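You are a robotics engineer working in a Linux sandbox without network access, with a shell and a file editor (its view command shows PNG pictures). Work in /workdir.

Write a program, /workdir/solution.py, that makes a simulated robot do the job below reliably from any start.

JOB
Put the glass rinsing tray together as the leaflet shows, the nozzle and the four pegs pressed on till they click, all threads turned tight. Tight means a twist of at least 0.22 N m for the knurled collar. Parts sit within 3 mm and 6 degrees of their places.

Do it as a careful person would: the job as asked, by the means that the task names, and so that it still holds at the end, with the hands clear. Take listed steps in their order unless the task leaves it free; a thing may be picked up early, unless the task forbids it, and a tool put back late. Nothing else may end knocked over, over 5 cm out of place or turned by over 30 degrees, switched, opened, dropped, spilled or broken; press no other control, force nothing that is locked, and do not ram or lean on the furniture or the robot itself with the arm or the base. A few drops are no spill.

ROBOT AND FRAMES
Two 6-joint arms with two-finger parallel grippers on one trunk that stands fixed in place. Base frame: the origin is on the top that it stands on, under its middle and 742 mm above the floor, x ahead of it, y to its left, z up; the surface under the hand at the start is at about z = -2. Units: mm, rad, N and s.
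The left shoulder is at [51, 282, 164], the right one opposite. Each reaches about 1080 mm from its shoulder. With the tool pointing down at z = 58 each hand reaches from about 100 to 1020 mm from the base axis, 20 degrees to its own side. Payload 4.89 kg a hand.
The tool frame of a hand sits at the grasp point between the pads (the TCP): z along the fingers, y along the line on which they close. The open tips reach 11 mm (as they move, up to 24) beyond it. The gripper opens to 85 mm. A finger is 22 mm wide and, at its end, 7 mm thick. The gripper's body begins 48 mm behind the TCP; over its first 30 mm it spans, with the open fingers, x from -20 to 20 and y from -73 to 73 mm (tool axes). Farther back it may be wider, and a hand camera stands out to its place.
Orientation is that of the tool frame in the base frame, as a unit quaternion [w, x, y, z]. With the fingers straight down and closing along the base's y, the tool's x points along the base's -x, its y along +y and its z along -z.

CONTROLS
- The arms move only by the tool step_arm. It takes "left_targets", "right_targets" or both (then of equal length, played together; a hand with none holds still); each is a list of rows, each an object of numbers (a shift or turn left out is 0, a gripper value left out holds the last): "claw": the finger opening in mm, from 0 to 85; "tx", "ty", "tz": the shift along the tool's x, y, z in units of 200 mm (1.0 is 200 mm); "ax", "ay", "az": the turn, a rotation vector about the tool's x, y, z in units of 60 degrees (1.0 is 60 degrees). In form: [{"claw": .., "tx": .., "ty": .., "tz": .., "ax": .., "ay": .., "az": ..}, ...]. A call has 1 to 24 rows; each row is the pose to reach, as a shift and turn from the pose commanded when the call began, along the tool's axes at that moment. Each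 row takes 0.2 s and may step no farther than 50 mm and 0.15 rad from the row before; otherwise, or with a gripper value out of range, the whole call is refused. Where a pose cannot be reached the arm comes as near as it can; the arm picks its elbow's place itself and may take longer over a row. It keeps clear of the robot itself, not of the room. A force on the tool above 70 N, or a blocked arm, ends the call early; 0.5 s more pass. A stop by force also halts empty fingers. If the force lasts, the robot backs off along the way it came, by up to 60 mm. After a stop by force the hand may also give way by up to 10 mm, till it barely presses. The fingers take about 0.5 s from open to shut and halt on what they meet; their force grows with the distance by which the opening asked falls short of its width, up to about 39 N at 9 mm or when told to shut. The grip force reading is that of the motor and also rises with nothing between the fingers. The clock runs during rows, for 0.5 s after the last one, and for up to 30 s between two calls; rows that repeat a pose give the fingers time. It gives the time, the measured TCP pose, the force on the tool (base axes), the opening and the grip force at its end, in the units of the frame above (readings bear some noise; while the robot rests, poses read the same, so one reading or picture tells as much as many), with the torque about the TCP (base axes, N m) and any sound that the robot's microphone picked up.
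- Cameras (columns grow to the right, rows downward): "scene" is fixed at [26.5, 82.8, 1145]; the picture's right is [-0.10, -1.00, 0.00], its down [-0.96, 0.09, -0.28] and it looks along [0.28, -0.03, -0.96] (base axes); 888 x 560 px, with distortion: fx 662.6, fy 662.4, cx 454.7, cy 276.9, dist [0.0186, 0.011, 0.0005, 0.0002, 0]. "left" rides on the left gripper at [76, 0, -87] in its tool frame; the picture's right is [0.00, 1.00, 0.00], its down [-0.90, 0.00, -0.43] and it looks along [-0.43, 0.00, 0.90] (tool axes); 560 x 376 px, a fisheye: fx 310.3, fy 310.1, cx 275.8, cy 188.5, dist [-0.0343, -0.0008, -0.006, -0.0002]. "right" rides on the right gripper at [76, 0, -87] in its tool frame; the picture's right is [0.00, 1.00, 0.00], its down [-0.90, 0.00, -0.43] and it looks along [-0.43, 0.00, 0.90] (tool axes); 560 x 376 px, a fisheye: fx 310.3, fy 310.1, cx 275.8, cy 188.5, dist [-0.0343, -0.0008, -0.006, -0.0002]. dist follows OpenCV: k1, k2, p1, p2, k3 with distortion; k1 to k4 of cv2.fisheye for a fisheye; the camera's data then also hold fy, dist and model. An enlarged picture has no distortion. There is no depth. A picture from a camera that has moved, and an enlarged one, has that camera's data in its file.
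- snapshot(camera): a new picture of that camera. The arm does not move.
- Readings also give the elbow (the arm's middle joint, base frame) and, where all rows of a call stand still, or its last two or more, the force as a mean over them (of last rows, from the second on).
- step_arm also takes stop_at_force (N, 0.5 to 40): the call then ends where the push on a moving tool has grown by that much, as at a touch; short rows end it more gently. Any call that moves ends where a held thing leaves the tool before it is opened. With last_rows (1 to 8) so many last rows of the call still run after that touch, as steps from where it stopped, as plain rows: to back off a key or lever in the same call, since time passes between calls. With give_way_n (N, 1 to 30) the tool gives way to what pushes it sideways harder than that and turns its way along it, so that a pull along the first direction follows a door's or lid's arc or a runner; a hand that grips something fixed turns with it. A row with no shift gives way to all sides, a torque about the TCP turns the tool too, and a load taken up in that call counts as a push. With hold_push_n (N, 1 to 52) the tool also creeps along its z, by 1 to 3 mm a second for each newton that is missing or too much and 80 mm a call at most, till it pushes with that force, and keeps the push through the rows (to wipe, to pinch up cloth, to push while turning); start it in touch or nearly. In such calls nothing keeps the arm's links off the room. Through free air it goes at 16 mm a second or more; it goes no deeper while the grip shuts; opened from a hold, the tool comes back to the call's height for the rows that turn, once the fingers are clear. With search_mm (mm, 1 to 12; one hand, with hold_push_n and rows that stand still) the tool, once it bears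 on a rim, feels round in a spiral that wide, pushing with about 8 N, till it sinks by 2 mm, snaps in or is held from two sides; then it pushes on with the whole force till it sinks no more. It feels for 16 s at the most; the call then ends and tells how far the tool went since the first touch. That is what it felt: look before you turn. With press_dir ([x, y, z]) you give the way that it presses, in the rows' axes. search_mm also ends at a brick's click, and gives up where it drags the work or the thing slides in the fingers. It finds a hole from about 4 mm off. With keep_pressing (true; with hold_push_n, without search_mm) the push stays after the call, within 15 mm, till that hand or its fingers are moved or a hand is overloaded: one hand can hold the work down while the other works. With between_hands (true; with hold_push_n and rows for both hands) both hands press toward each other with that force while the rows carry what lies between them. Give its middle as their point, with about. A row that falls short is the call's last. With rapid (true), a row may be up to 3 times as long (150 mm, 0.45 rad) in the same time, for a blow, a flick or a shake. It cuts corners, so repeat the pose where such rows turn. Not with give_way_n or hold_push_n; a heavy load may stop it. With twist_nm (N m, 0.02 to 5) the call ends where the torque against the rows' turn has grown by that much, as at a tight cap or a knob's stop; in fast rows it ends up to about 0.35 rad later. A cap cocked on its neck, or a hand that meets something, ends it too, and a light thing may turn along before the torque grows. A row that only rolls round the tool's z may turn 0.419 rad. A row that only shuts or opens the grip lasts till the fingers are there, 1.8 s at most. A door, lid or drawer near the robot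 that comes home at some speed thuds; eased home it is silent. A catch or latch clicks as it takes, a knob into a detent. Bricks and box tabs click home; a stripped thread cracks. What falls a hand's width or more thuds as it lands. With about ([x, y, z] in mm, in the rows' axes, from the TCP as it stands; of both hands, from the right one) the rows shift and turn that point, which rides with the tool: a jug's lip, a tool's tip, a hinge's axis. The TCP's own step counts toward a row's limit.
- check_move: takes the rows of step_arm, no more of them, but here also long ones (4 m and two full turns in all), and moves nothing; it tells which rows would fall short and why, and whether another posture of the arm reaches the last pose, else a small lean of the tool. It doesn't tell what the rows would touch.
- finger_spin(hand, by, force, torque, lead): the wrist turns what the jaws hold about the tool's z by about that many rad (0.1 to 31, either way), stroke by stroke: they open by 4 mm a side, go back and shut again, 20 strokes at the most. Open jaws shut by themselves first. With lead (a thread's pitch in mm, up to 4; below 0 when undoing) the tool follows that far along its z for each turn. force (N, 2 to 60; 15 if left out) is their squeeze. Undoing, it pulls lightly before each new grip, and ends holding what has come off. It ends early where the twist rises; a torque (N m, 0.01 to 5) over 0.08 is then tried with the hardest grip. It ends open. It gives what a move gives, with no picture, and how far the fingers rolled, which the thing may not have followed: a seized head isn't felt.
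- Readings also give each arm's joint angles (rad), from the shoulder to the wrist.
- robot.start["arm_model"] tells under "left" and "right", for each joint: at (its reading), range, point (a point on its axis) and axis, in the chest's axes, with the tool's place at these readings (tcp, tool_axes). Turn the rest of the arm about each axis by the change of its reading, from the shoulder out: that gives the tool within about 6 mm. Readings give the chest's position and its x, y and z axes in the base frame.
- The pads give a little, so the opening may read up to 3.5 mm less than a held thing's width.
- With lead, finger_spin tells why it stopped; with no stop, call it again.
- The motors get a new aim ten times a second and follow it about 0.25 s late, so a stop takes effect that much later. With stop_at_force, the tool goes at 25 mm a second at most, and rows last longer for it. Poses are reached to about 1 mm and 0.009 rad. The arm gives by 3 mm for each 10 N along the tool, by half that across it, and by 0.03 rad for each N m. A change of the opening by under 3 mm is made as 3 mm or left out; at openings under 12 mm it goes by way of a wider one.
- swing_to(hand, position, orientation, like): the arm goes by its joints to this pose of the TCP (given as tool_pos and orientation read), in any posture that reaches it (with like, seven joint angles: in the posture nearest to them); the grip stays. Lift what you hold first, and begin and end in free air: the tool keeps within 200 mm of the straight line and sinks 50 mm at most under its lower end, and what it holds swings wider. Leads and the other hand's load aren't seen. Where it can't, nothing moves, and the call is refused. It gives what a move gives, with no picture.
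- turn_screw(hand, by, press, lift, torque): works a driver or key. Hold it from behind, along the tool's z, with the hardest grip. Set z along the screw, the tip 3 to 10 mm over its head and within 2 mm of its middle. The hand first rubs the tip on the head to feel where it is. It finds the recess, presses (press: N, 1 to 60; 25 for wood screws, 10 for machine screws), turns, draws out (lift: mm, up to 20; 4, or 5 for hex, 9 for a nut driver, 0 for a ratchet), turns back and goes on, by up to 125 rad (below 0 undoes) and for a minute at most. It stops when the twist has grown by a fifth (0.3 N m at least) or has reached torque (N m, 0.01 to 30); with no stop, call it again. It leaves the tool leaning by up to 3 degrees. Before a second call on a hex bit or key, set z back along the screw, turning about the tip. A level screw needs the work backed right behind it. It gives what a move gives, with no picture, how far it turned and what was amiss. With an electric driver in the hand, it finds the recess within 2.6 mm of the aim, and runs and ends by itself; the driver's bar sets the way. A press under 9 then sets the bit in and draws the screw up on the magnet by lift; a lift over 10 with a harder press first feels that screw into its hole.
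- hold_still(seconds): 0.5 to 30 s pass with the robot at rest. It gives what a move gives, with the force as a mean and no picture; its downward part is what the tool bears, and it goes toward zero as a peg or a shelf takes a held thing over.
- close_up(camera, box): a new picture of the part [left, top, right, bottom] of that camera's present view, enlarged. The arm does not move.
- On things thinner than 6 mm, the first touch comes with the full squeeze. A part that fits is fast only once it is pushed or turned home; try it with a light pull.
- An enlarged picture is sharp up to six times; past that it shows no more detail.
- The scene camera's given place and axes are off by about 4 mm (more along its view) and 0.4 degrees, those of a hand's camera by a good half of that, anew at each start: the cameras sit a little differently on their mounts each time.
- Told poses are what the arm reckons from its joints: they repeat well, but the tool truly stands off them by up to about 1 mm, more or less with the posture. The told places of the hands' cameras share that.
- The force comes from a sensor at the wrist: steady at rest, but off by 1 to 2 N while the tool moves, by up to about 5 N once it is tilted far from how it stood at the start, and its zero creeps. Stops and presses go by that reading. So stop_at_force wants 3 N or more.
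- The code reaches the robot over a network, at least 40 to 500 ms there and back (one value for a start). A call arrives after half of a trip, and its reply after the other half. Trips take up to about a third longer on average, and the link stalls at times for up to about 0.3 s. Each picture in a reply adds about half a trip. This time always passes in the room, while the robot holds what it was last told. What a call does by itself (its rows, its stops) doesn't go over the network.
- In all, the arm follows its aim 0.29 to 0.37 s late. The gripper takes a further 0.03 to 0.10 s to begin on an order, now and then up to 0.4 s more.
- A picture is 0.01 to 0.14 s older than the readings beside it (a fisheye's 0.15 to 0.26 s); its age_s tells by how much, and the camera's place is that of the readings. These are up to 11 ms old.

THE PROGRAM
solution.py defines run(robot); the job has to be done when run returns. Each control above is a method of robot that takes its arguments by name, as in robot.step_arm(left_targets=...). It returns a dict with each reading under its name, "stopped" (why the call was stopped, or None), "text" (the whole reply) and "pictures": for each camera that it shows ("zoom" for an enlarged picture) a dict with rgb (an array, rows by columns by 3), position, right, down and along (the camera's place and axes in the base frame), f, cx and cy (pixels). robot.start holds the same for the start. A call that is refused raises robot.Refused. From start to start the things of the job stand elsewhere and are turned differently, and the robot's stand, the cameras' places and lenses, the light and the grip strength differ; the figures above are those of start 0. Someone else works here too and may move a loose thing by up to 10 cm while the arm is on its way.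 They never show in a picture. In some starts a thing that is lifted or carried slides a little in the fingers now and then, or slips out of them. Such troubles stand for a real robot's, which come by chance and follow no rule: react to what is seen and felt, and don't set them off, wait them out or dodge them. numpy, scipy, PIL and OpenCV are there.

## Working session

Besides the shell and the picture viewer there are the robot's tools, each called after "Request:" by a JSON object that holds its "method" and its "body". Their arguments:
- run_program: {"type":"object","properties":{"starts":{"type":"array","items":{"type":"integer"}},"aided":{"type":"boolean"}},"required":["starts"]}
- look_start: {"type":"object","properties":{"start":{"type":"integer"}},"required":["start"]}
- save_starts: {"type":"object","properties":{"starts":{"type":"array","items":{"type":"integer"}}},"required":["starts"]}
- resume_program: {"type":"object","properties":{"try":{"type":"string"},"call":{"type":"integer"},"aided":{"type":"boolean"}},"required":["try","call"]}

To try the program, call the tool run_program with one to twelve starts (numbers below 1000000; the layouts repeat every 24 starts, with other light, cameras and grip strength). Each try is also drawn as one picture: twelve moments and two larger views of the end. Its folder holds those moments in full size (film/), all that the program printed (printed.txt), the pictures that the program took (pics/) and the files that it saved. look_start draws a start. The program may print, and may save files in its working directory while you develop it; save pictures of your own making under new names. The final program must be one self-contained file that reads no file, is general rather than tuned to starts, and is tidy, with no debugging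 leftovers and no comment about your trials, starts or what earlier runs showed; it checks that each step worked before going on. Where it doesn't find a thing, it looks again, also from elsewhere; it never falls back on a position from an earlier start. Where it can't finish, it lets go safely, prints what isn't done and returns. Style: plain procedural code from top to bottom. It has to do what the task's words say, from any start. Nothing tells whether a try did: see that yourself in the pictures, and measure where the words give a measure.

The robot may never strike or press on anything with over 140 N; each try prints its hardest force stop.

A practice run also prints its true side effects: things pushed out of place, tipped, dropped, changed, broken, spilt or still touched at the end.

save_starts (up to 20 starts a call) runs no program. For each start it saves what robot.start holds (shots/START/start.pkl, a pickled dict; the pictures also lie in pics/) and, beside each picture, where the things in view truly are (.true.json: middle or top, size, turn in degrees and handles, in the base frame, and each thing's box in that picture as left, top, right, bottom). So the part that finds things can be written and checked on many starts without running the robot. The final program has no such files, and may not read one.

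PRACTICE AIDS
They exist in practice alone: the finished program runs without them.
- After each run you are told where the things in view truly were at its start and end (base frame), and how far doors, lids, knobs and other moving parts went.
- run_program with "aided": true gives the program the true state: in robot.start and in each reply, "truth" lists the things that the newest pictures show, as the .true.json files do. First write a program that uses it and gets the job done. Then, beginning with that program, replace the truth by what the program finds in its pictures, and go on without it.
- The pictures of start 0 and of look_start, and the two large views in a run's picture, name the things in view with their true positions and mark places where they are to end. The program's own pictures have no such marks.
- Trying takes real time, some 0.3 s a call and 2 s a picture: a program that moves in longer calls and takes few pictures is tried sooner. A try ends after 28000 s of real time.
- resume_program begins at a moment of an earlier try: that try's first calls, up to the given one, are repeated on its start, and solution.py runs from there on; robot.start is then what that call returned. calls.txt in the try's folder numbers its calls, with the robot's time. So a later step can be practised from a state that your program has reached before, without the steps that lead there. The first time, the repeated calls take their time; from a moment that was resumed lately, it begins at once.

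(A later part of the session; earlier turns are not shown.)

Request:
{"method": "run_program", "body": {"starts": [24,25,26,27,28,29,30,31,32,33,34,35], "aided": true}}

```text
start 24: the program ran to its end; ended at 189 s after 119 calls; force stops 0; side effects: none; picture: runs/008_start24/film.png
truly, at the start (base frame, mm): rinser pan middle [234.0, 74.0, 22.0], turned 100.0 degrees; drain strainer middle [445.0, 154.0, 5.0], turned 168.0 degrees; valve stem middle [383.0, -284.0, 37.0], turned -113.0 degrees; red seal middle [390.0, 9.0, -1.0], turned 113.0 degrees; black rinser star middle [166.0, -185.0, 2.0], turned 112.0 degrees; drip grid middle [320.0, 331.0, 18.0], turned 89.0 degrees; drip grid middle [414.0, 491.0, 18.0], turned -66.0 degrees; knurled collar middle [270.0, -372.0, 7.0], turned 179.0 degrees; spray nozzle middle [187.0, 385.0, 5.0], turned 19.0 degrees; blue glass peg middle [564.0, -325.0, 5.0], turned 17.0 degrees; blue glass peg middle [459.0, -256.0, 5.0], turned 21.0 degrees; blue glass peg middle [517.0, -381.0, 5.0], turned -176.0 degrees; blue glass peg middle [396.0, -172.0, 5.0], turned 53.0 degrees; leaflet middle [594.0, 160.0, 127.0], turned -80.0 degrees; stem holder middle [383.0, -284.0, 6.0], turned -113.0 degrees
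truly, at the end (base frame, mm): rinser pan middle [234.0, 74.0, 22.0], turned 100.0 degrees; drain strainer middle [445.0, 154.0, 5.0], turned 168.0 degrees; valve stem middle [383.0, -284.0, 37.0], turned -113.0 degrees; red seal middle [390.0, 9.0, -1.0], turned 113.0 degrees; black rinser star middle [166.0, -185.0, 2.0], turned 112.0 degrees; drip grid middle [320.0, 331.0, 18.0], turned 89.0 degrees; drip grid middle [414.0, 491.0, 18.0], turned -66.0 degrees; knurled collar middle [270.0, -372.0, 7.0], turned 179.0 degrees; spray nozzle middle [187.0, 385.0, 5.0], turned 19.0 degrees; blue glass peg middle [564.0, -325.0, 5.0], turned 17.0 degrees; blue glass peg middle [459.0, -256.0, 5.0], turned 21.0 degrees; blue glass peg middle [517.0, -381.0, 5.0], turned -176.0 degrees; blue glass peg middle [396.0, -172.0, 5.0], turned 53.0 degrees

start 25: the program ran to its end; ended at 197 s after 119 calls; force stops 0; side effects: none; picture: runs/008_start25/film.png
truly, at the start (base frame, mm): rinser pan middle [235.0, -132.0, 26.0], turned 165.0 degrees; drain strainer middle [438.0, 319.0, 9.0], turned -90.0 degrees; valve stem middle [353.0, -511.0, 41.0], turned -74.0 degrees; red seal middle [457.0, -491.0, 3.0], turned 134.0 degrees; black rinser star middle [300.0, -346.0, 5.0], turned -140.0 degrees; drip grid middle [245.0, 202.0, 21.0], turned -87.0 degrees; drip grid middle [262.0, 401.0, 21.0], turned 167.0 degrees; knurled collar middle [521.0, -538.0, 11.0], turned 134.0 degrees; spray nozzle middle [417.0, 243.0, 9.0], turned 85.0 degrees; blue glass peg middle [152.0, -319.0, 8.0], turned 16.0 degrees; blue glass peg middle [486.0, -317.0, 8.0], turned 168.0 degrees; blue glass peg middle [420.0, -311.0, 8.0], turned 160.0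 degrees; blue glass peg middle [573.0, -450.0, 8.0], turned 172.0 degrees; leaflet middle [580.0, 8.0, 131.0], turned -88.0 degrees; stem holder middle [353.0, -511.0, 9.0], turned -74.0 degrees
truly, at the end (base frame, mm): rinser pan middle [235.0, -132.0, 26.0], turned 165.0 degrees; drain strainer middle [438.0, 319.0, 9.0], turned -90.0 degrees; valve stem middle [353.0, -511.0, 41.0], turned -74.0 degrees; red seal middle [457.0, -491.0, 3.0], turned 134.0 degrees; black rinser star middle [300.0, -346.0, 5.0], turned -140.0 degrees; drip grid middle [245.0, 202.0, 21.0], turned -87.0 degrees; drip grid middle [262.0, 401.0, 21.0], turned 167.0 degrees; knurled collar middle [521.0, -538.0, 11.0], turned 134.0 degrees; spray nozzle middle [417.0, 243.0, 9.0], turned 85.0 degrees; blue glass peg middle [152.0, -319.0, 8.0], turned 16.0 degrees; blue glass peg middle [486.0, -317.0, 8.0], turned 168.0 degrees; blue glass peg middle [420.0, -311.0, 8.0], turned 160.0 degrees; blue glass peg middle [573.0, -450.0, 8.0], turned 172.0 degrees; red chilli oil pot middle [449.0, 777.0, 31.0], turned -92.0 degrees; stem holder middle [353.0, -511.0, 9.0], turned -74.0 degrees

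start 26: the program ran to its end; ended at 162 s after 120 calls; force stops 0; side effects: none; picture: runs/008_start26/film.png
truly, at the start (base frame, mm): rinser pan middle [248.0, -12.0, 21.0], turned -85.0 degrees; drain strainer middle [428.0, 396.0, 4.0], turned 109.0 degrees; red seal middle [49.0, -99.0, -2.0], turned -94.0 degrees; black rinser star middle [213.0, -277.0, 1.0], turned 167.0 degrees; drip grid middle [260.0, 239.0, 17.0], turned -105.0 degrees; drip grid middle [268.0, 423.0, 17.0], turned 54.0 degrees; knurled collar middle [301.0, -382.0, 6.0], turned 37.0 degrees; spray nozzle middle [380.0, -62.0, 4.0], turned 88.0 degrees; blue glass peg middle [494.0, -369.0, 4.0], turned -173.0 degrees; blue glass peg middle [469.0, -258.0, 4.0], turned 123.0 degrees; blue glass peg middle [438.0, -473.0, 4.0], turned 170.0 degrees; blue glass peg middle [369.0, -245.0, 4.0], turned -95.0 degrees; leaflet middle [532.0, 64.0, 127.0], turned -74.0 degrees
truly, at the end (base frame, mm): rinser pan middle [248.0, -12.0, 21.0], turned -85.0 degrees; drain strainer middle [428.0, 396.0, 4.0], turned 109.0 degrees; valve stem middle [219.0, -450.0, 36.0], turned -96.0 degrees; red seal middle [49.0, -99.0, -2.0], turned -94.0 degrees; black rinser star middle [213.0, -277.0, 1.0], turned 167.0 degrees; drip grid middle [260.0, 239.0, 17.0], turned -105.0 degrees; drip grid middle [268.0, 423.0, 17.0], turned 54.0 degrees; knurled collar middle [301.0, -382.0, 6.0], turned 37.0 degrees; spray nozzle middle [380.0, -62.0, 4.0], turned 88.0 degrees; blue glass peg middle [494.0, -369.0, 4.0], turned -173.0 degrees; blue glass peg middle [469.0, -258.0, 4.0], turned 123.0 degrees; blue glass peg middle [438.0, -473.0, 4.0], turned 170.0 degrees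; blue glass peg middle [369.0, -245.0, 4.0], turned -95.0 degrees

start 27: the program ran to its end; ended at 199 s after 118 calls; force stops 0; side effects: none; picture: runs/008_start27/film.png
truly, at the start (base frame, mm): rinser pan middle [305.0, 75.0, 21.0], turned -97.0 degrees; drain strainer middle [453.0, 9.0, 4.0], turned -46.0 degrees; valve stem middle [296.0, -385.0, 36.0], turned -122.0 degrees; red seal middle [440.0, -141.0, -2.0], turned 101.0 degrees; black rinser star middle [299.0, -209.0, 1.0], turned 180.0 degrees; drip grid middle [307.0, 297.0, 17.0], turned -98.0 degrees; drip grid middle [355.0, 477.0, 17.0], turned 82.0 degrees; knurled collar middle [197.0, -324.0, 6.0], turned 54.0 degrees; spray nozzle middle [410.0, 388.0, 4.0], turned 24.0 degrees; blue glass peg middle [460.0, 82.0, 4.0], turned -2.0 degrees; blue glass peg middle [424.0, -245.0, 4.0], turned 124.0 degrees; blue glass peg middle [409.0, -410.0, 4.0], turned -70.0 degrees; blue glass peg middle [174.0, -168.0, 4.0], turned 19.0 degrees; leaflet middle [617.0, 96.0, 126.0], turned -92.0 degrees
truly, at the end (base frame, mm): rinser pan middle [305.0, 75.0, 21.0], turned -97.0 degrees; drain strainer middle [453.0, 9.0, 4.0], turned -46.0 degrees; valve stem middle [296.0, -385.0, 36.0], turned -122.0 degrees; red seal middle [440.0, -141.0, -2.0], turned 101.0 degrees; black rinser star middle [299.0, -209.0, 1.0], turned 180.0 degrees; drip grid middle [307.0, 297.0, 17.0], turned -98.0 degrees; drip grid middle [355.0, 477.0, 17.0], turned 82.0 degrees; knurled collar middle [197.0, -324.0, 6.0], turned 54.0 degrees; spray nozzle middle [410.0, 388.0, 4.0], turned 24.0 degrees; blue glass peg middle [460.0, 82.0, 4.0], turned -2.0 degrees; blue glass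 peg middle [424.0, -245.0, 4.0], turned 124.0 degrees; blue glass peg middle [409.0, -410.0, 4.0], turned -70.0 degrees; blue glass peg middle [174.0, -168.0, 4.0], turned 19.0 degrees; red chilli oil pot middle [538.0, 903.0, 26.0], turned -97.0 degrees

start 28: the program ran to its end; ended at 181 s after 119 calls; force stops 0; side effects: none; picture: runs/008_start28/film.png
truly, at the start (base frame, mm): rinser pan middle [317.0, -84.0, 27.0], turned 87.0 degrees; drain strainer middle [430.0, 264.0, 10.0], turned 142.0 degrees; valve stem middle [375.0, -433.0, 42.0], turned -80.0 degrees; red seal middle [476.0, -35.0, 4.0], turned 139.0 degrees; black rinser star middle [169.0, -329.0, 6.0], turned 89.0 degrees; drip grid middle [258.0, 242.0, 22.0], turned 87.0 degrees; drip grid middle [253.0, 413.0, 22.0], turned 61.0 degrees; knurled collar middle [316.0, -333.0, 12.0], turned 96.0 degrees; spray nozzle middle [563.0, 238.0, 10.0], turned -44.0 degrees; blue glass peg middle [468.0, -153.0, 9.0], turned 126.0 degrees; blue glass peg middle [529.0, -408.0, 9.0], turned -169.0 degrees; blue glass peg middle [452.0, -334.0, 9.0], turned -68.0 degrees; blue glass peg middle [521.0, -488.0, 9.0], turned 94.0 degrees; leaflet middle [618.0, -51.0, 132.0], turned -92.0 degrees; stem holder middle [375.0, -433.0, 10.0], turned -80.0 degrees
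truly, at the end (base frame, mm): rinser pan middle [317.0, -84.0, 27.0], turned 87.0 degrees; drain strainer middle [430.0, 264.0, 10.0], turned 142.0 degrees; valve stem middle [375.0, -433.0, 42.0], turned -80.0 degrees; red seal middle [476.0, -35.0, 4.0], turned 139.0 degrees; black rinser star middle [169.0, -329.0, 6.0], turned 89.0 degrees; drip grid middle [258.0, 242.0, 22.0], turned 87.0 degrees; drip grid middle [253.0, 413.0, 22.0], turned 61.0 degrees; knurled collar middle [316.0, -333.0, 12.0], turned 96.0 degrees; spray nozzle middle [563.0, 238.0, 10.0], turned -44.0 degrees; blue glass peg middle [468.0, -153.0, 9.0], turned 126.0 degrees; blue glass peg middle [529.0, -408.0, 9.0], turned -169.0 degrees; blue glass peg middle [452.0, -334.0, 9.0], turned -68.0 degrees; blue glass peg middle [521.0, -488.0, 9.0], turned 94.0 degrees; red chilli oil pot middle [467.0, 817.0, 32.0], turned -93.0 degrees; stem holder middle [375.0, -433.0, 10.0], turned -80.0 degrees; yellow mustard pot middle [440.0, 898.0, 32.0], turned -93.0 degrees

start 29: the program crashed; ended at 132 s after 95 calls; force stops 0; side effects: none; picture: runs/008_start29/film.png
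truly, at the start (base frame, mm): rinser pan middle [258.0, 49.0, 20.0], turned -15.0 degrees; drain strainer middle [470.0, 116.0, 3.0], turned -15.0 degrees; valve stem middle [410.0, -438.0, 35.0], turned -100.0 degrees; red seal middle [169.0, -109.0, -3.0], turned 139.0 degrees; black rinser star middle [349.0, -184.0, 0.0], turned 25.0 degrees; drip grid middle [310.0, 251.0, 16.0], turned -81.0 degrees; drip grid middle [315.0, 421.0, 16.0], turned 41.0 degrees; knurled collar middle [542.0, -283.0, 5.0], turned -84.0 degrees; spray nozzle middle [448.0, 386.0, 3.0], turned 165.0 degrees; blue glass peg middle [360.0, -313.0, 3.0], turned 42.0 degrees; blue glass peg middle [225.0, -237.0, 3.0], turned 32.0 degrees; blue glass peg middle [470.0, -283.0, 3.0], turned -137.0 degrees; blue glass peg middle [520.0, -412.0, 3.0], turned 22.0 degrees; leaflet middle [618.0, -8.0, 125.0], turned -88.0 degrees; stem holder middle [410.0, -438.0, 4.0], turned -100.0 degrees
truly, at the end (base frame, mm): rinser pan middle [258.0, 49.0, 20.0], turned -15.0 degrees; drain strainer middle [470.0, 116.0, 3.0], turned -15.0 degrees; valve stem middle [410.0, -438.0, 35.0], turned -100.0 degrees; red seal middle [169.0, -109.0, -3.0], turned 139.0 degrees; black rinser star middle [349.0, -184.0, 0.0], turned 25.0 degrees; drip grid middle [310.0, 251.0, 16.0], turned -81.0 degrees; drip grid middle [315.0, 421.0, 16.0], turned 41.0 degrees; knurled collar middle [542.0, -283.0, 5.0], turned -84.0 degrees; spray nozzle middle [448.0, 386.0, 3.0], turned 165.0 degrees; blue glass peg middle [360.0, -313.0, 3.0], turned 42.0 degrees; blue glass peg middle [225.0, -237.0, 3.0], turned 32.0 degrees; blue glass peg middle [470.0, -283.0, 3.0], turned -137.0 degrees; blue glass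 peg middle [520.0, -412.0, 3.0], turned 22.0 degrees; red chilli oil pot middle [449.0, 857.0, 25.0], turned -91.0 degrees; stem holder middle [410.0, -438.0, 4.0], turned -100.0 degrees
Traceback (most recent call last):
  File "solution.py", line 671, in run
    park(job,hand)
    ~~~~^^^^^^^^^^
  File "solution.py", line 571, in park
    travel(job, hand, joints)
    ~~~~~~^^^^^^^^^^^^^^^^^^^
  File "solution.py", line 566, in travel
    raise RuntimeError('the arm stopped on its way: %s' % job['now']['stopped'])
RuntimeError: the arm stopped on its way: None

start 30: the program ran to its end; ended at 168 s after 120 calls; force stops 0; side effects: none; picture: runs/008_start30/film.png
truly, at the start (base frame, mm): rinser pan middle [247.0, 82.0, 27.0], turned 173.0 degrees; drain strainer middle [441.0, 310.0, 10.0], turned -110.0 degrees; valve stem middle [411.0, -189.0, 42.0], turned -96.0 degrees; red seal middle [167.0, -322.0, 4.0], turned -32.0 degrees; black rinser star middle [84.0, -146.0, 7.0], turned -54.0 degrees; drip grid middle [311.0, 263.0, 23.0], turned -81.0 degrees; drip grid middle [339.0, 536.0, 23.0], turned 168.0 degrees; knurled collar middle [596.0, -166.0, 12.0], turned -141.0 degrees; spray nozzle middle [498.0, 493.0, 10.0], turned 45.0 degrees; blue glass peg middle [426.0, -283.0, 10.0], turned -128.0 degrees; blue glass peg middle [445.0, -61.0, 10.0], turned 165.0 degrees; blue glass peg middle [281.0, -115.0, 10.0], turned -80.0 degrees; blue glass peg middle [328.0, -369.0, 10.0], turned -91.0 degrees; leaflet middle [610.0, 178.0, 132.0], turned -99.0 degrees; stem holder middle [411.0, -189.0, 11.0], turned -96.0 degrees
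truly, at the end (base frame, mm): rinser pan middle [247.0, 82.0, 27.0], turned 173.0 degrees; drain strainer middle [441.0, 310.0, 10.0], turned -110.0 degrees; valve stem middle [411.0, -189.0, 42.0], turned -96.0 degrees; red seal middle [167.0, -322.0, 4.0], turned -32.0 degrees; black rinser star middle [84.0, -146.0, 7.0], turned -54.0 degrees; drip grid middle [311.0, 263.0, 23.0], turned -81.0 degrees; drip grid middle [339.0, 536.0, 23.0], turned 168.0 degrees; knurled collar middle [596.0, -166.0, 12.0], turned -141.0 degrees; spray nozzle middle [498.0, 493.0, 10.0], turned 45.0 degrees; blue glass peg middle [426.0, -283.0, 10.0], turned -128.0 degrees; blue glass peg middle [445.0, -61.0, 10.0], turned 165.0 degrees; blue glass peg middle [281.0, -115.0, 10.0], turned -80.0 degrees; blue glass peg middle [328.0, -369.0, 10.0], turned -91.0 degrees

start 31: the program ran to its end; ended at 176 s after 120 calls; force stops 0; side effects: none; picture: runs/008_start31/film.png
truly, at the start (base frame, mm): rinser pan middle [241.0, -7.0, 21.0], turned -109.0 degrees; drain strainer middle [440.0, 249.0, 4.0], turned 48.0 degrees; valve stem middle [424.0, -383.0, 36.0], turned -83.0 degrees; red seal middle [475.0, -206.0, -2.0], turned -70.0 degrees; black rinser star middle [312.0, -283.0, 1.0], turned -55.0 degrees; drip grid middle [241.0, 258.0, 17.0], turned -100.0 degrees; drip grid middle [258.0, 432.0, 17.0], turned -10.0 degrees; knurled collar middle [418.0, -101.0, 6.0], turned 151.0 degrees; spray nozzle middle [367.0, 273.0, 4.0], turned -83.0 degrees; blue glass peg middle [105.0, -269.0, 4.0], turned -9.0 degrees; blue glass peg middle [472.0, -301.0, 4.0], turned 139.0 degrees; blue glass peg middle [29.0, -245.0, 4.0], turned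 -179.0 degrees; blue glass peg middle [546.0, -400.0, 4.0], turned 169.0 degrees; leaflet middle [591.0, 40.0, 127.0], turned -92.0 degrees; stem holder middle [424.0, -383.0, 5.0], turned -83.0 degrees
truly, at the end (base frame, mm): rinser pan middle [241.0, -7.0, 21.0], turned -109.0 degrees; drain strainer middle [440.0, 249.0, 4.0], turned 48.0 degrees; valve stem middle [424.0, -383.0, 36.0], turned -83.0 degrees; red seal middle [475.0, -206.0, -2.0], turned -70.0 degrees; black rinser star middle [312.0, -283.0, 1.0], turned -55.0 degrees; drip grid middle [241.0, 258.0, 17.0], turned -100.0 degrees; drip grid middle [258.0, 432.0, 17.0], turned -10.0 degrees; knurled collar middle [418.0, -101.0, 6.0], turned 151.0 degrees; spray nozzle middle [367.0, 273.0, 4.0], turned -83.0 degrees; blue glass peg middle [105.0, -269.0, 4.0], turned -9.0 degrees; blue glass peg middle [472.0, -301.0, 4.0], turned 139.0 degrees; blue glass peg middle [29.0, -245.0, 4.0], turned -179.0 degrees; blue glass peg middle [546.0, -400.0, 4.0], turned 169.0 degrees; red chilli oil pot middle [421.0, 839.0, 26.0], turned -90.0 degrees

start 32: the program ran to its end; ended at 171 s after 119 calls; force stops 0; side effects: none; picture: runs/008_start32/film.png
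truly, at the start (base frame, mm): rinser pan middle [280.0, -64.0, 25.0], turned -2.0 degrees; drain strainer middle [577.0, 214.0, 8.0], turned 134.0 degrees; valve stem middle [295.0, -475.0, 40.0], turned -106.0 degrees; red seal middle [400.0, -544.0, 2.0], turned 19.0 degrees; black rinser star middle [244.0, -371.0, 5.0], turned 82.0 degrees; drip grid middle [355.0, 101.0, 21.0], turned -85.0 degrees; drip grid middle [234.0, 256.0, 21.0], turned -113.0 degrees; knurled collar middle [168.0, -537.0, 10.0], turned 87.0 degrees; spray nozzle middle [435.0, 210.0, 8.0], turned -84.0 degrees; blue glass peg middle [267.0, -258.0, 8.0], turned -126.0 degrees; blue glass peg middle [178.0, -200.0, 8.0], turned 143.0 degrees; blue glass peg middle [259.0, -571.0, 8.0], turned -26.0 degrees; blue glass peg middle [408.0, -333.0, 8.0], turned -76.0 degrees; leaflet middle [603.0, -93.0, 130.0], turned -93.0 degrees
truly, at the end (base frame, mm): rinser pan middle [280.0, -64.0, 25.0], turned -2.0 degrees; drain strainer middle [577.0, 214.0, 8.0], turned 134.0 degrees; valve stem middle [295.0, -475.0, 40.0], turned -106.0 degrees; red seal middle [400.0, -544.0, 2.0], turned 19.0 degrees; black rinser star middle [244.0, -371.0, 5.0], turned 82.0 degrees; drip grid middle [355.0, 101.0, 21.0], turned -85.0 degrees; drip grid middle [234.0, 256.0, 21.0], turned -113.0 degrees; knurled collar middle [168.0, -537.0, 10.0], turned 87.0 degrees; spray nozzle middle [435.0, 210.0, 8.0], turned -84.0 degrees; blue glass peg middle [267.0, -258.0, 8.0], turned -126.0 degrees; blue glass peg middle [178.0, -200.0, 8.0], turned 143.0 degrees; blue glass peg middle [259.0, -571.0, 8.0], turned -26.0 degrees; blue glass peg middle [408.0, -333.0, 8.0], turned -76.0 degrees;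 red chilli oil pot middle [508.0, 726.0, 30.0], turned -95.0 degrees; yellow mustard pot middle [485.0, 808.0, 30.0], turned -95.0 degrees; brass bush middle [338.0, 796.0, 23.0], turned -95.0 degrees

start 33: the program ran to its end; ended at 201 s after 119 calls; force stops 0; side effects: none; picture: runs/008_start33/film.png
truly, at the start (base frame, mm): rinser pan middle [253.0, 21.0, 23.0], turned -168.0 degrees; drain strainer middle [384.0, 224.0, 6.0], turned -85.0 degrees; valve stem middle [291.0, -404.0, 38.0], turned -88.0 degrees; red seal middle [140.0, -318.0, 0.0], turned 24.0 degrees; black rinser star middle [525.0, -314.0, 3.0], turned -164.0 degrees; drip grid middle [119.0, 230.0, 19.0], turned -33.0 degrees; drip grid middle [310.0, 391.0, 19.0], turned -30.0 degrees; knurled collar middle [149.0, -179.0, 8.0], turned -47.0 degrees; spray nozzle middle [238.0, 266.0, 6.0], turned 17.0 degrees; blue glass peg middle [235.0, -203.0, 6.0], turned -110.0 degrees; blue glass peg middle [433.0, -121.0, 6.0], turned 91.0 degrees; blue glass peg middle [402.0, -334.0, 6.0], turned -20.0 degrees; blue glass peg middle [389.0, -214.0, 6.0], turned -38.0 degrees; leaflet middle [604.0, -2.0, 129.0], turned -88.0 degrees
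truly, at the end (base frame, mm): rinser pan middle [253.0, 21.0, 23.0], turned -168.0 degrees; drain strainer middle [384.0, 224.0, 6.0], turned -85.0 degrees; valve stem middle [291.0, -404.0, 38.0], turned -88.0 degrees; red seal middle [140.0, -318.0, 0.0], turned 24.0 degrees; black rinser star middle [525.0, -314.0, 3.0], turned -164.0 degrees; drip grid middle [119.0, 230.0, 19.0], turned -33.0 degrees; drip grid middle [310.0, 391.0, 19.0], turned -30.0 degrees; knurled collar middle [149.0, -179.0, 8.0], turned -47.0 degrees; spray nozzle middle [238.0, 266.0, 6.0], turned 17.0 degrees; blue glass peg middle [235.0, -203.0, 6.0], turned -110.0 degrees; blue glass peg middle [433.0, -121.0, 6.0], turned 91.0 degrees; blue glass peg middle [402.0, -334.0, 6.0], turned -20.0 degrees; blue glass peg middle [389.0, -214.0, 6.0], turned -38.0 degrees; red chilli oil pot middle [402.0, 855.0, 28.0], turned -88.0 degrees

start 34: the program ran to its end; ended at 216 s after 118 calls; force stops 0; side effects: none; picture: runs/008_start34/film.png
truly, at the start (base frame, mm): rinser pan middle [234.0, 9.0, 24.0], turned -36.0 degrees; drain strainer middle [482.0, 282.0, 7.0], turned 22.0 degrees; valve stem middle [351.0, -354.0, 39.0], turned -106.0 degrees; red seal middle [194.0, -246.0, 1.0], turned 7.0 degrees; black rinser star middle [410.0, -211.0, 4.0], turned -94.0 degrees; drip grid middle [317.0, 270.0, 20.0], turned -68.0 degrees; drip grid middle [326.0, 441.0, 20.0], turned -139.0 degrees; knurled collar middle [560.0, -284.0, 9.0], turned 168.0 degrees; spray nozzle middle [443.0, 99.0, 7.0], turned 5.0 degrees; blue glass peg middle [501.0, -187.0, 7.0], turned 13.0 degrees; blue glass peg middle [473.0, -75.0, 7.0], turned -18.0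 degrees; blue glass peg middle [647.0, -231.0, 7.0], turned -49.0 degrees; blue glass peg middle [528.0, -418.0, 7.0], turned 95.0 degrees; leaflet middle [639.0, 52.0, 129.0], turned -84.0 degrees; stem holder middle [351.0, -354.0, 8.0], turned -106.0 degrees
truly, at the end (base frame, mm): rinser pan middle [234.0, 9.0, 24.0], turned -36.0 degrees; drain strainer middle [482.0, 282.0, 7.0], turned 22.0 degrees; valve stem middle [351.0, -354.0, 39.0], turned -106.0 degrees; red seal middle [194.0, -246.0, 1.0], turned 7.0 degrees; black rinser star middle [410.0, -211.0, 4.0], turned -94.0 degrees; drip grid middle [317.0, 270.0, 20.0], turned -68.0 degrees; drip grid middle [326.0, 441.0, 20.0], turned -139.0 degrees; knurled collar middle [560.0, -284.0, 9.0], turned 168.0 degrees; spray nozzle middle [443.0, 99.0, 7.0], turned 5.0 degrees; blue glass peg middle [501.0, -187.0, 7.0], turned 13.0 degrees; blue glass peg middle [473.0, -75.0, 7.0], turned -18.0 degrees; blue glass peg middle [647.0, -231.0, 7.0], turned -49.0 degrees; blue glass peg middle [528.0, -418.0, 7.0], turned 95.0 degrees

start 35: the program crashed; ended at 91 s after 72 calls; force stops 0; side effects: none; picture: runs/008_start35/film.png
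truly, at the start (base frame, mm): rinser pan middle [285.0, -77.0, 18.0], turned -1.0 degrees; drain strainer middle [408.0, 151.0, 1.0], turned 36.0 degrees; valve stem middle [283.0, -428.0, 33.0], turned -89.0 degrees; red seal middle [126.0, -225.0, -5.0], turned -169.0 degrees; black rinser star middle [293.0, -296.0, -2.0], turned 179.0 degrees; drip grid middle [281.0, 117.0, 14.0], turned -68.0 degrees; drip grid middle [267.0, 354.0, 14.0], turned 162.0 degrees; knurled collar middle [389.0, -375.0, 3.0], turned 122.0 degrees; spray nozzle middle [448.0, 322.0, 1.0], turned 131.0 degrees; blue glass peg middle [391.0, -467.0, 1.0], turned 92.0 degrees; blue glass peg middle [447.0, -256.0, 1.0], turned -162.0 degrees; blue glass peg middle [559.0, -311.0, 1.0], turned 138.0 degrees; blue glass peg middle [485.0, -511.0, 1.0], turned -23.0 degrees; leaflet middle [633.0, -28.0, 123.0], turned -92.0 degrees; stem holder middle [283.0, -428.0, 2.0], turned -89.0 degrees
truly, at the end (base frame, mm): rinser pan middle [285.0, -77.0, 18.0], turned -1.0 degrees; drain strainer middle [408.0, 151.0, 1.0], turned 36.0 degrees; valve stem middle [283.0, -428.0, 33.0], turned -89.0 degrees; red seal middle [126.0, -225.0, -5.0], turned -169.0 degrees; black rinser star middle [293.0, -296.0, -2.0], turned 179.0 degrees; drip grid middle [281.0, 117.0, 14.0], turned -68.0 degrees; drip grid middle [267.0, 354.0, 14.0], turned 162.0 degrees; knurled collar middle [389.0, -375.0, 3.0], turned 122.0 degrees; spray nozzle middle [448.0, 322.0, 1.0], turned 131.0 degrees; blue glass peg middle [391.0, -467.0, 1.0], turned 92.0 degrees; blue glass peg middle [447.0, -256.0, 1.0], turned -162.0 degrees; blue glass peg middle [559.0, -311.0, 1.0], turned 138.0 degrees; blue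 glass peg middle [485.0, -511.0, 1.0], turned -23.0 degrees; red chilli oil pot middle [465.0, 798.0, 23.0], turned -91.0 degrees
Traceback (most recent call last):
  File "solution.py", line 653, in run
    park(job, hand)
    ~~~~^^^^^^^^^^^
  File "solution.py", line 571, in park
    travel(job, hand, joints)
    ~~~~~~^^^^^^^^^^^^^^^^^^^
  File "solution.py", line 566, in travel
    raise RuntimeError('the arm stopped on its way: %s' % job['now']['stopped'])
RuntimeError: the arm stopped on its way: None
```

```bash
cd /workdir && ls -la . src dev runs | head -100 && wc -l src/* dev/*
```

```text
.:
total 76
drwxr-xr-x  9 agent agent  4096 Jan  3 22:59 .
drwxr-xr-x 22 root  root   4096 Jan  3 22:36 ..
drwxr-xr-x  2 agent agent  4096 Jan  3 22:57 dev
drwxr-xr-x  2 agent agent  4096 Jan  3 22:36 pics
drwxr-xr-x 22 agent agent  4096 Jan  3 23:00 runs
drwxr-xr-x 26 agent agent  4096 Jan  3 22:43 shots
-rw-r--r--  1 agent agent 33404 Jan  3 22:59 solution.py
drwxr-xr-x  2 agent agent  4096 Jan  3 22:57 src
drwxr-xr-x  3 agent agent  4096 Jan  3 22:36 start0
drwxr-xr-x  2 agent agent  4096 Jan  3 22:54 v

dev:
total 48
drwxr-xr-x 2 agent agent 4096 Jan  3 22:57 .
drwxr-xr-x 9 agent agent 4096 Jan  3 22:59 ..
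-rw-r--r-- 1 agent agent 1319 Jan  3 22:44 base0.py
-rw-r--r-- 1 agent agent  395 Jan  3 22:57 build.py
-rw-r--r-- 1 agent agent 3829 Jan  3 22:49 cal1.py
-rw-r--r-- 1 agent agent 2733 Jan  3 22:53 geo.py
-rw-r--r-- 1 agent agent 1673 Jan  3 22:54 geo2.py
-rw-r--r-- 1 agent agent 1061 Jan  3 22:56 geo3.py
-rw-r--r-- 1 agent agent 1753 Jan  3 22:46 kin.py
-rw-r--r-- 1 agent agent 1129 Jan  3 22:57 load.py
-rw-r--r-- 1 agent agent 1781 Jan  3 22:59 m_survey.py
-rw-r--r-- 1 agent agent  556 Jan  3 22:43 mont.py

runs:
total 88
drwxr-xr-x 22 agent agent 4096 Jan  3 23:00 .
drwxr-xr-x  9 agent agent 4096 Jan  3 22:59 ..
drwxr-xr-x  4 agent agent 4096 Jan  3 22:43 003_start22
drwxr-xr-x  4 agent agent 4096 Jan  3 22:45 004_start22
drwxr-xr-x  4 agent agent 4096 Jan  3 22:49 005_start11
drwxr-xr-x  4 agent agent 4096 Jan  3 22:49 005_start23
drwxr-xr-x  4 agent agent 4096 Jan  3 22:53 006_start11
drwxr-xr-x  4 agent agent 4096 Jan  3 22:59 007_start20
drwxr-xr-x  4 agent agent 4096 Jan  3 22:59 007_start4
drwxr-xr-x  4 agent agent 4096 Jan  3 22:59 007_start7
drwxr-xr-x  4 agent agent 4096 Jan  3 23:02 008_start24
drwxr-xr-x  4 agent agent 4096 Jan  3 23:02 008_start25
drwxr-xr-x  4 agent agent 4096 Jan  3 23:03 008_start26
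drwxr-xr-x  4 agent agent 4096 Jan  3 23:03 008_start27
drwxr-xr-x  4 agent agent 4096 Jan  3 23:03 008_start28
drwxr-xr-x  4 agent agent 4096 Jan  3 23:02 008_start29
drwxr-xr-x  4 agent agent 4096 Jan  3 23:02 008_start30
drwxr-xr-x  4 agent agent 4096 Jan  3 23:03 008_start31
drwxr-xr-x  4 agent agent 4096 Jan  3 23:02 008_start32
drwxr-xr-x  4 agent agent 4096 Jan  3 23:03 008_start33
drwxr-xr-x  4 agent agent 4096 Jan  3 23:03 008_start34
drwxr-xr-x  4 agent agent 4096 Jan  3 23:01 008_start35

src:
total 48
drwxr-xr-x 2 agent agent 4096 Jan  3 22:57 .
drwxr-xr-x 9 agent agent 4096 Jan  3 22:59 ..
-rw-r--r-- 1 agent agent 1903 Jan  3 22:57 05_debug.py
-rw-r--r-- 1 agent agent 5897 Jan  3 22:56 10_shapes.py
-rw-r--r-- 1 agent agent 6528 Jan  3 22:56 20_vision.py
-rw-r--r-- 1 agent agent 9575 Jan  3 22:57 30_arm.py
-rw-r--r-- 1 agent agent 7720 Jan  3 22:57 40_move.py
   25 src/05_debug.py
  147 src/10_shapes.py
  129 src/20_vision.py
  173 src/30_arm.py
  162 src/40_move.py
   26 dev/base0.py
   10 dev/build.py
   65 dev/cal1.py
   43 dev/geo.py
   23 dev/geo2.py
   17 dev/geo3.py
   41 dev/kin.py
   28 dev/load.py
   35 dev/m_survey.py
   11 dev/mont.py
  935 total
```

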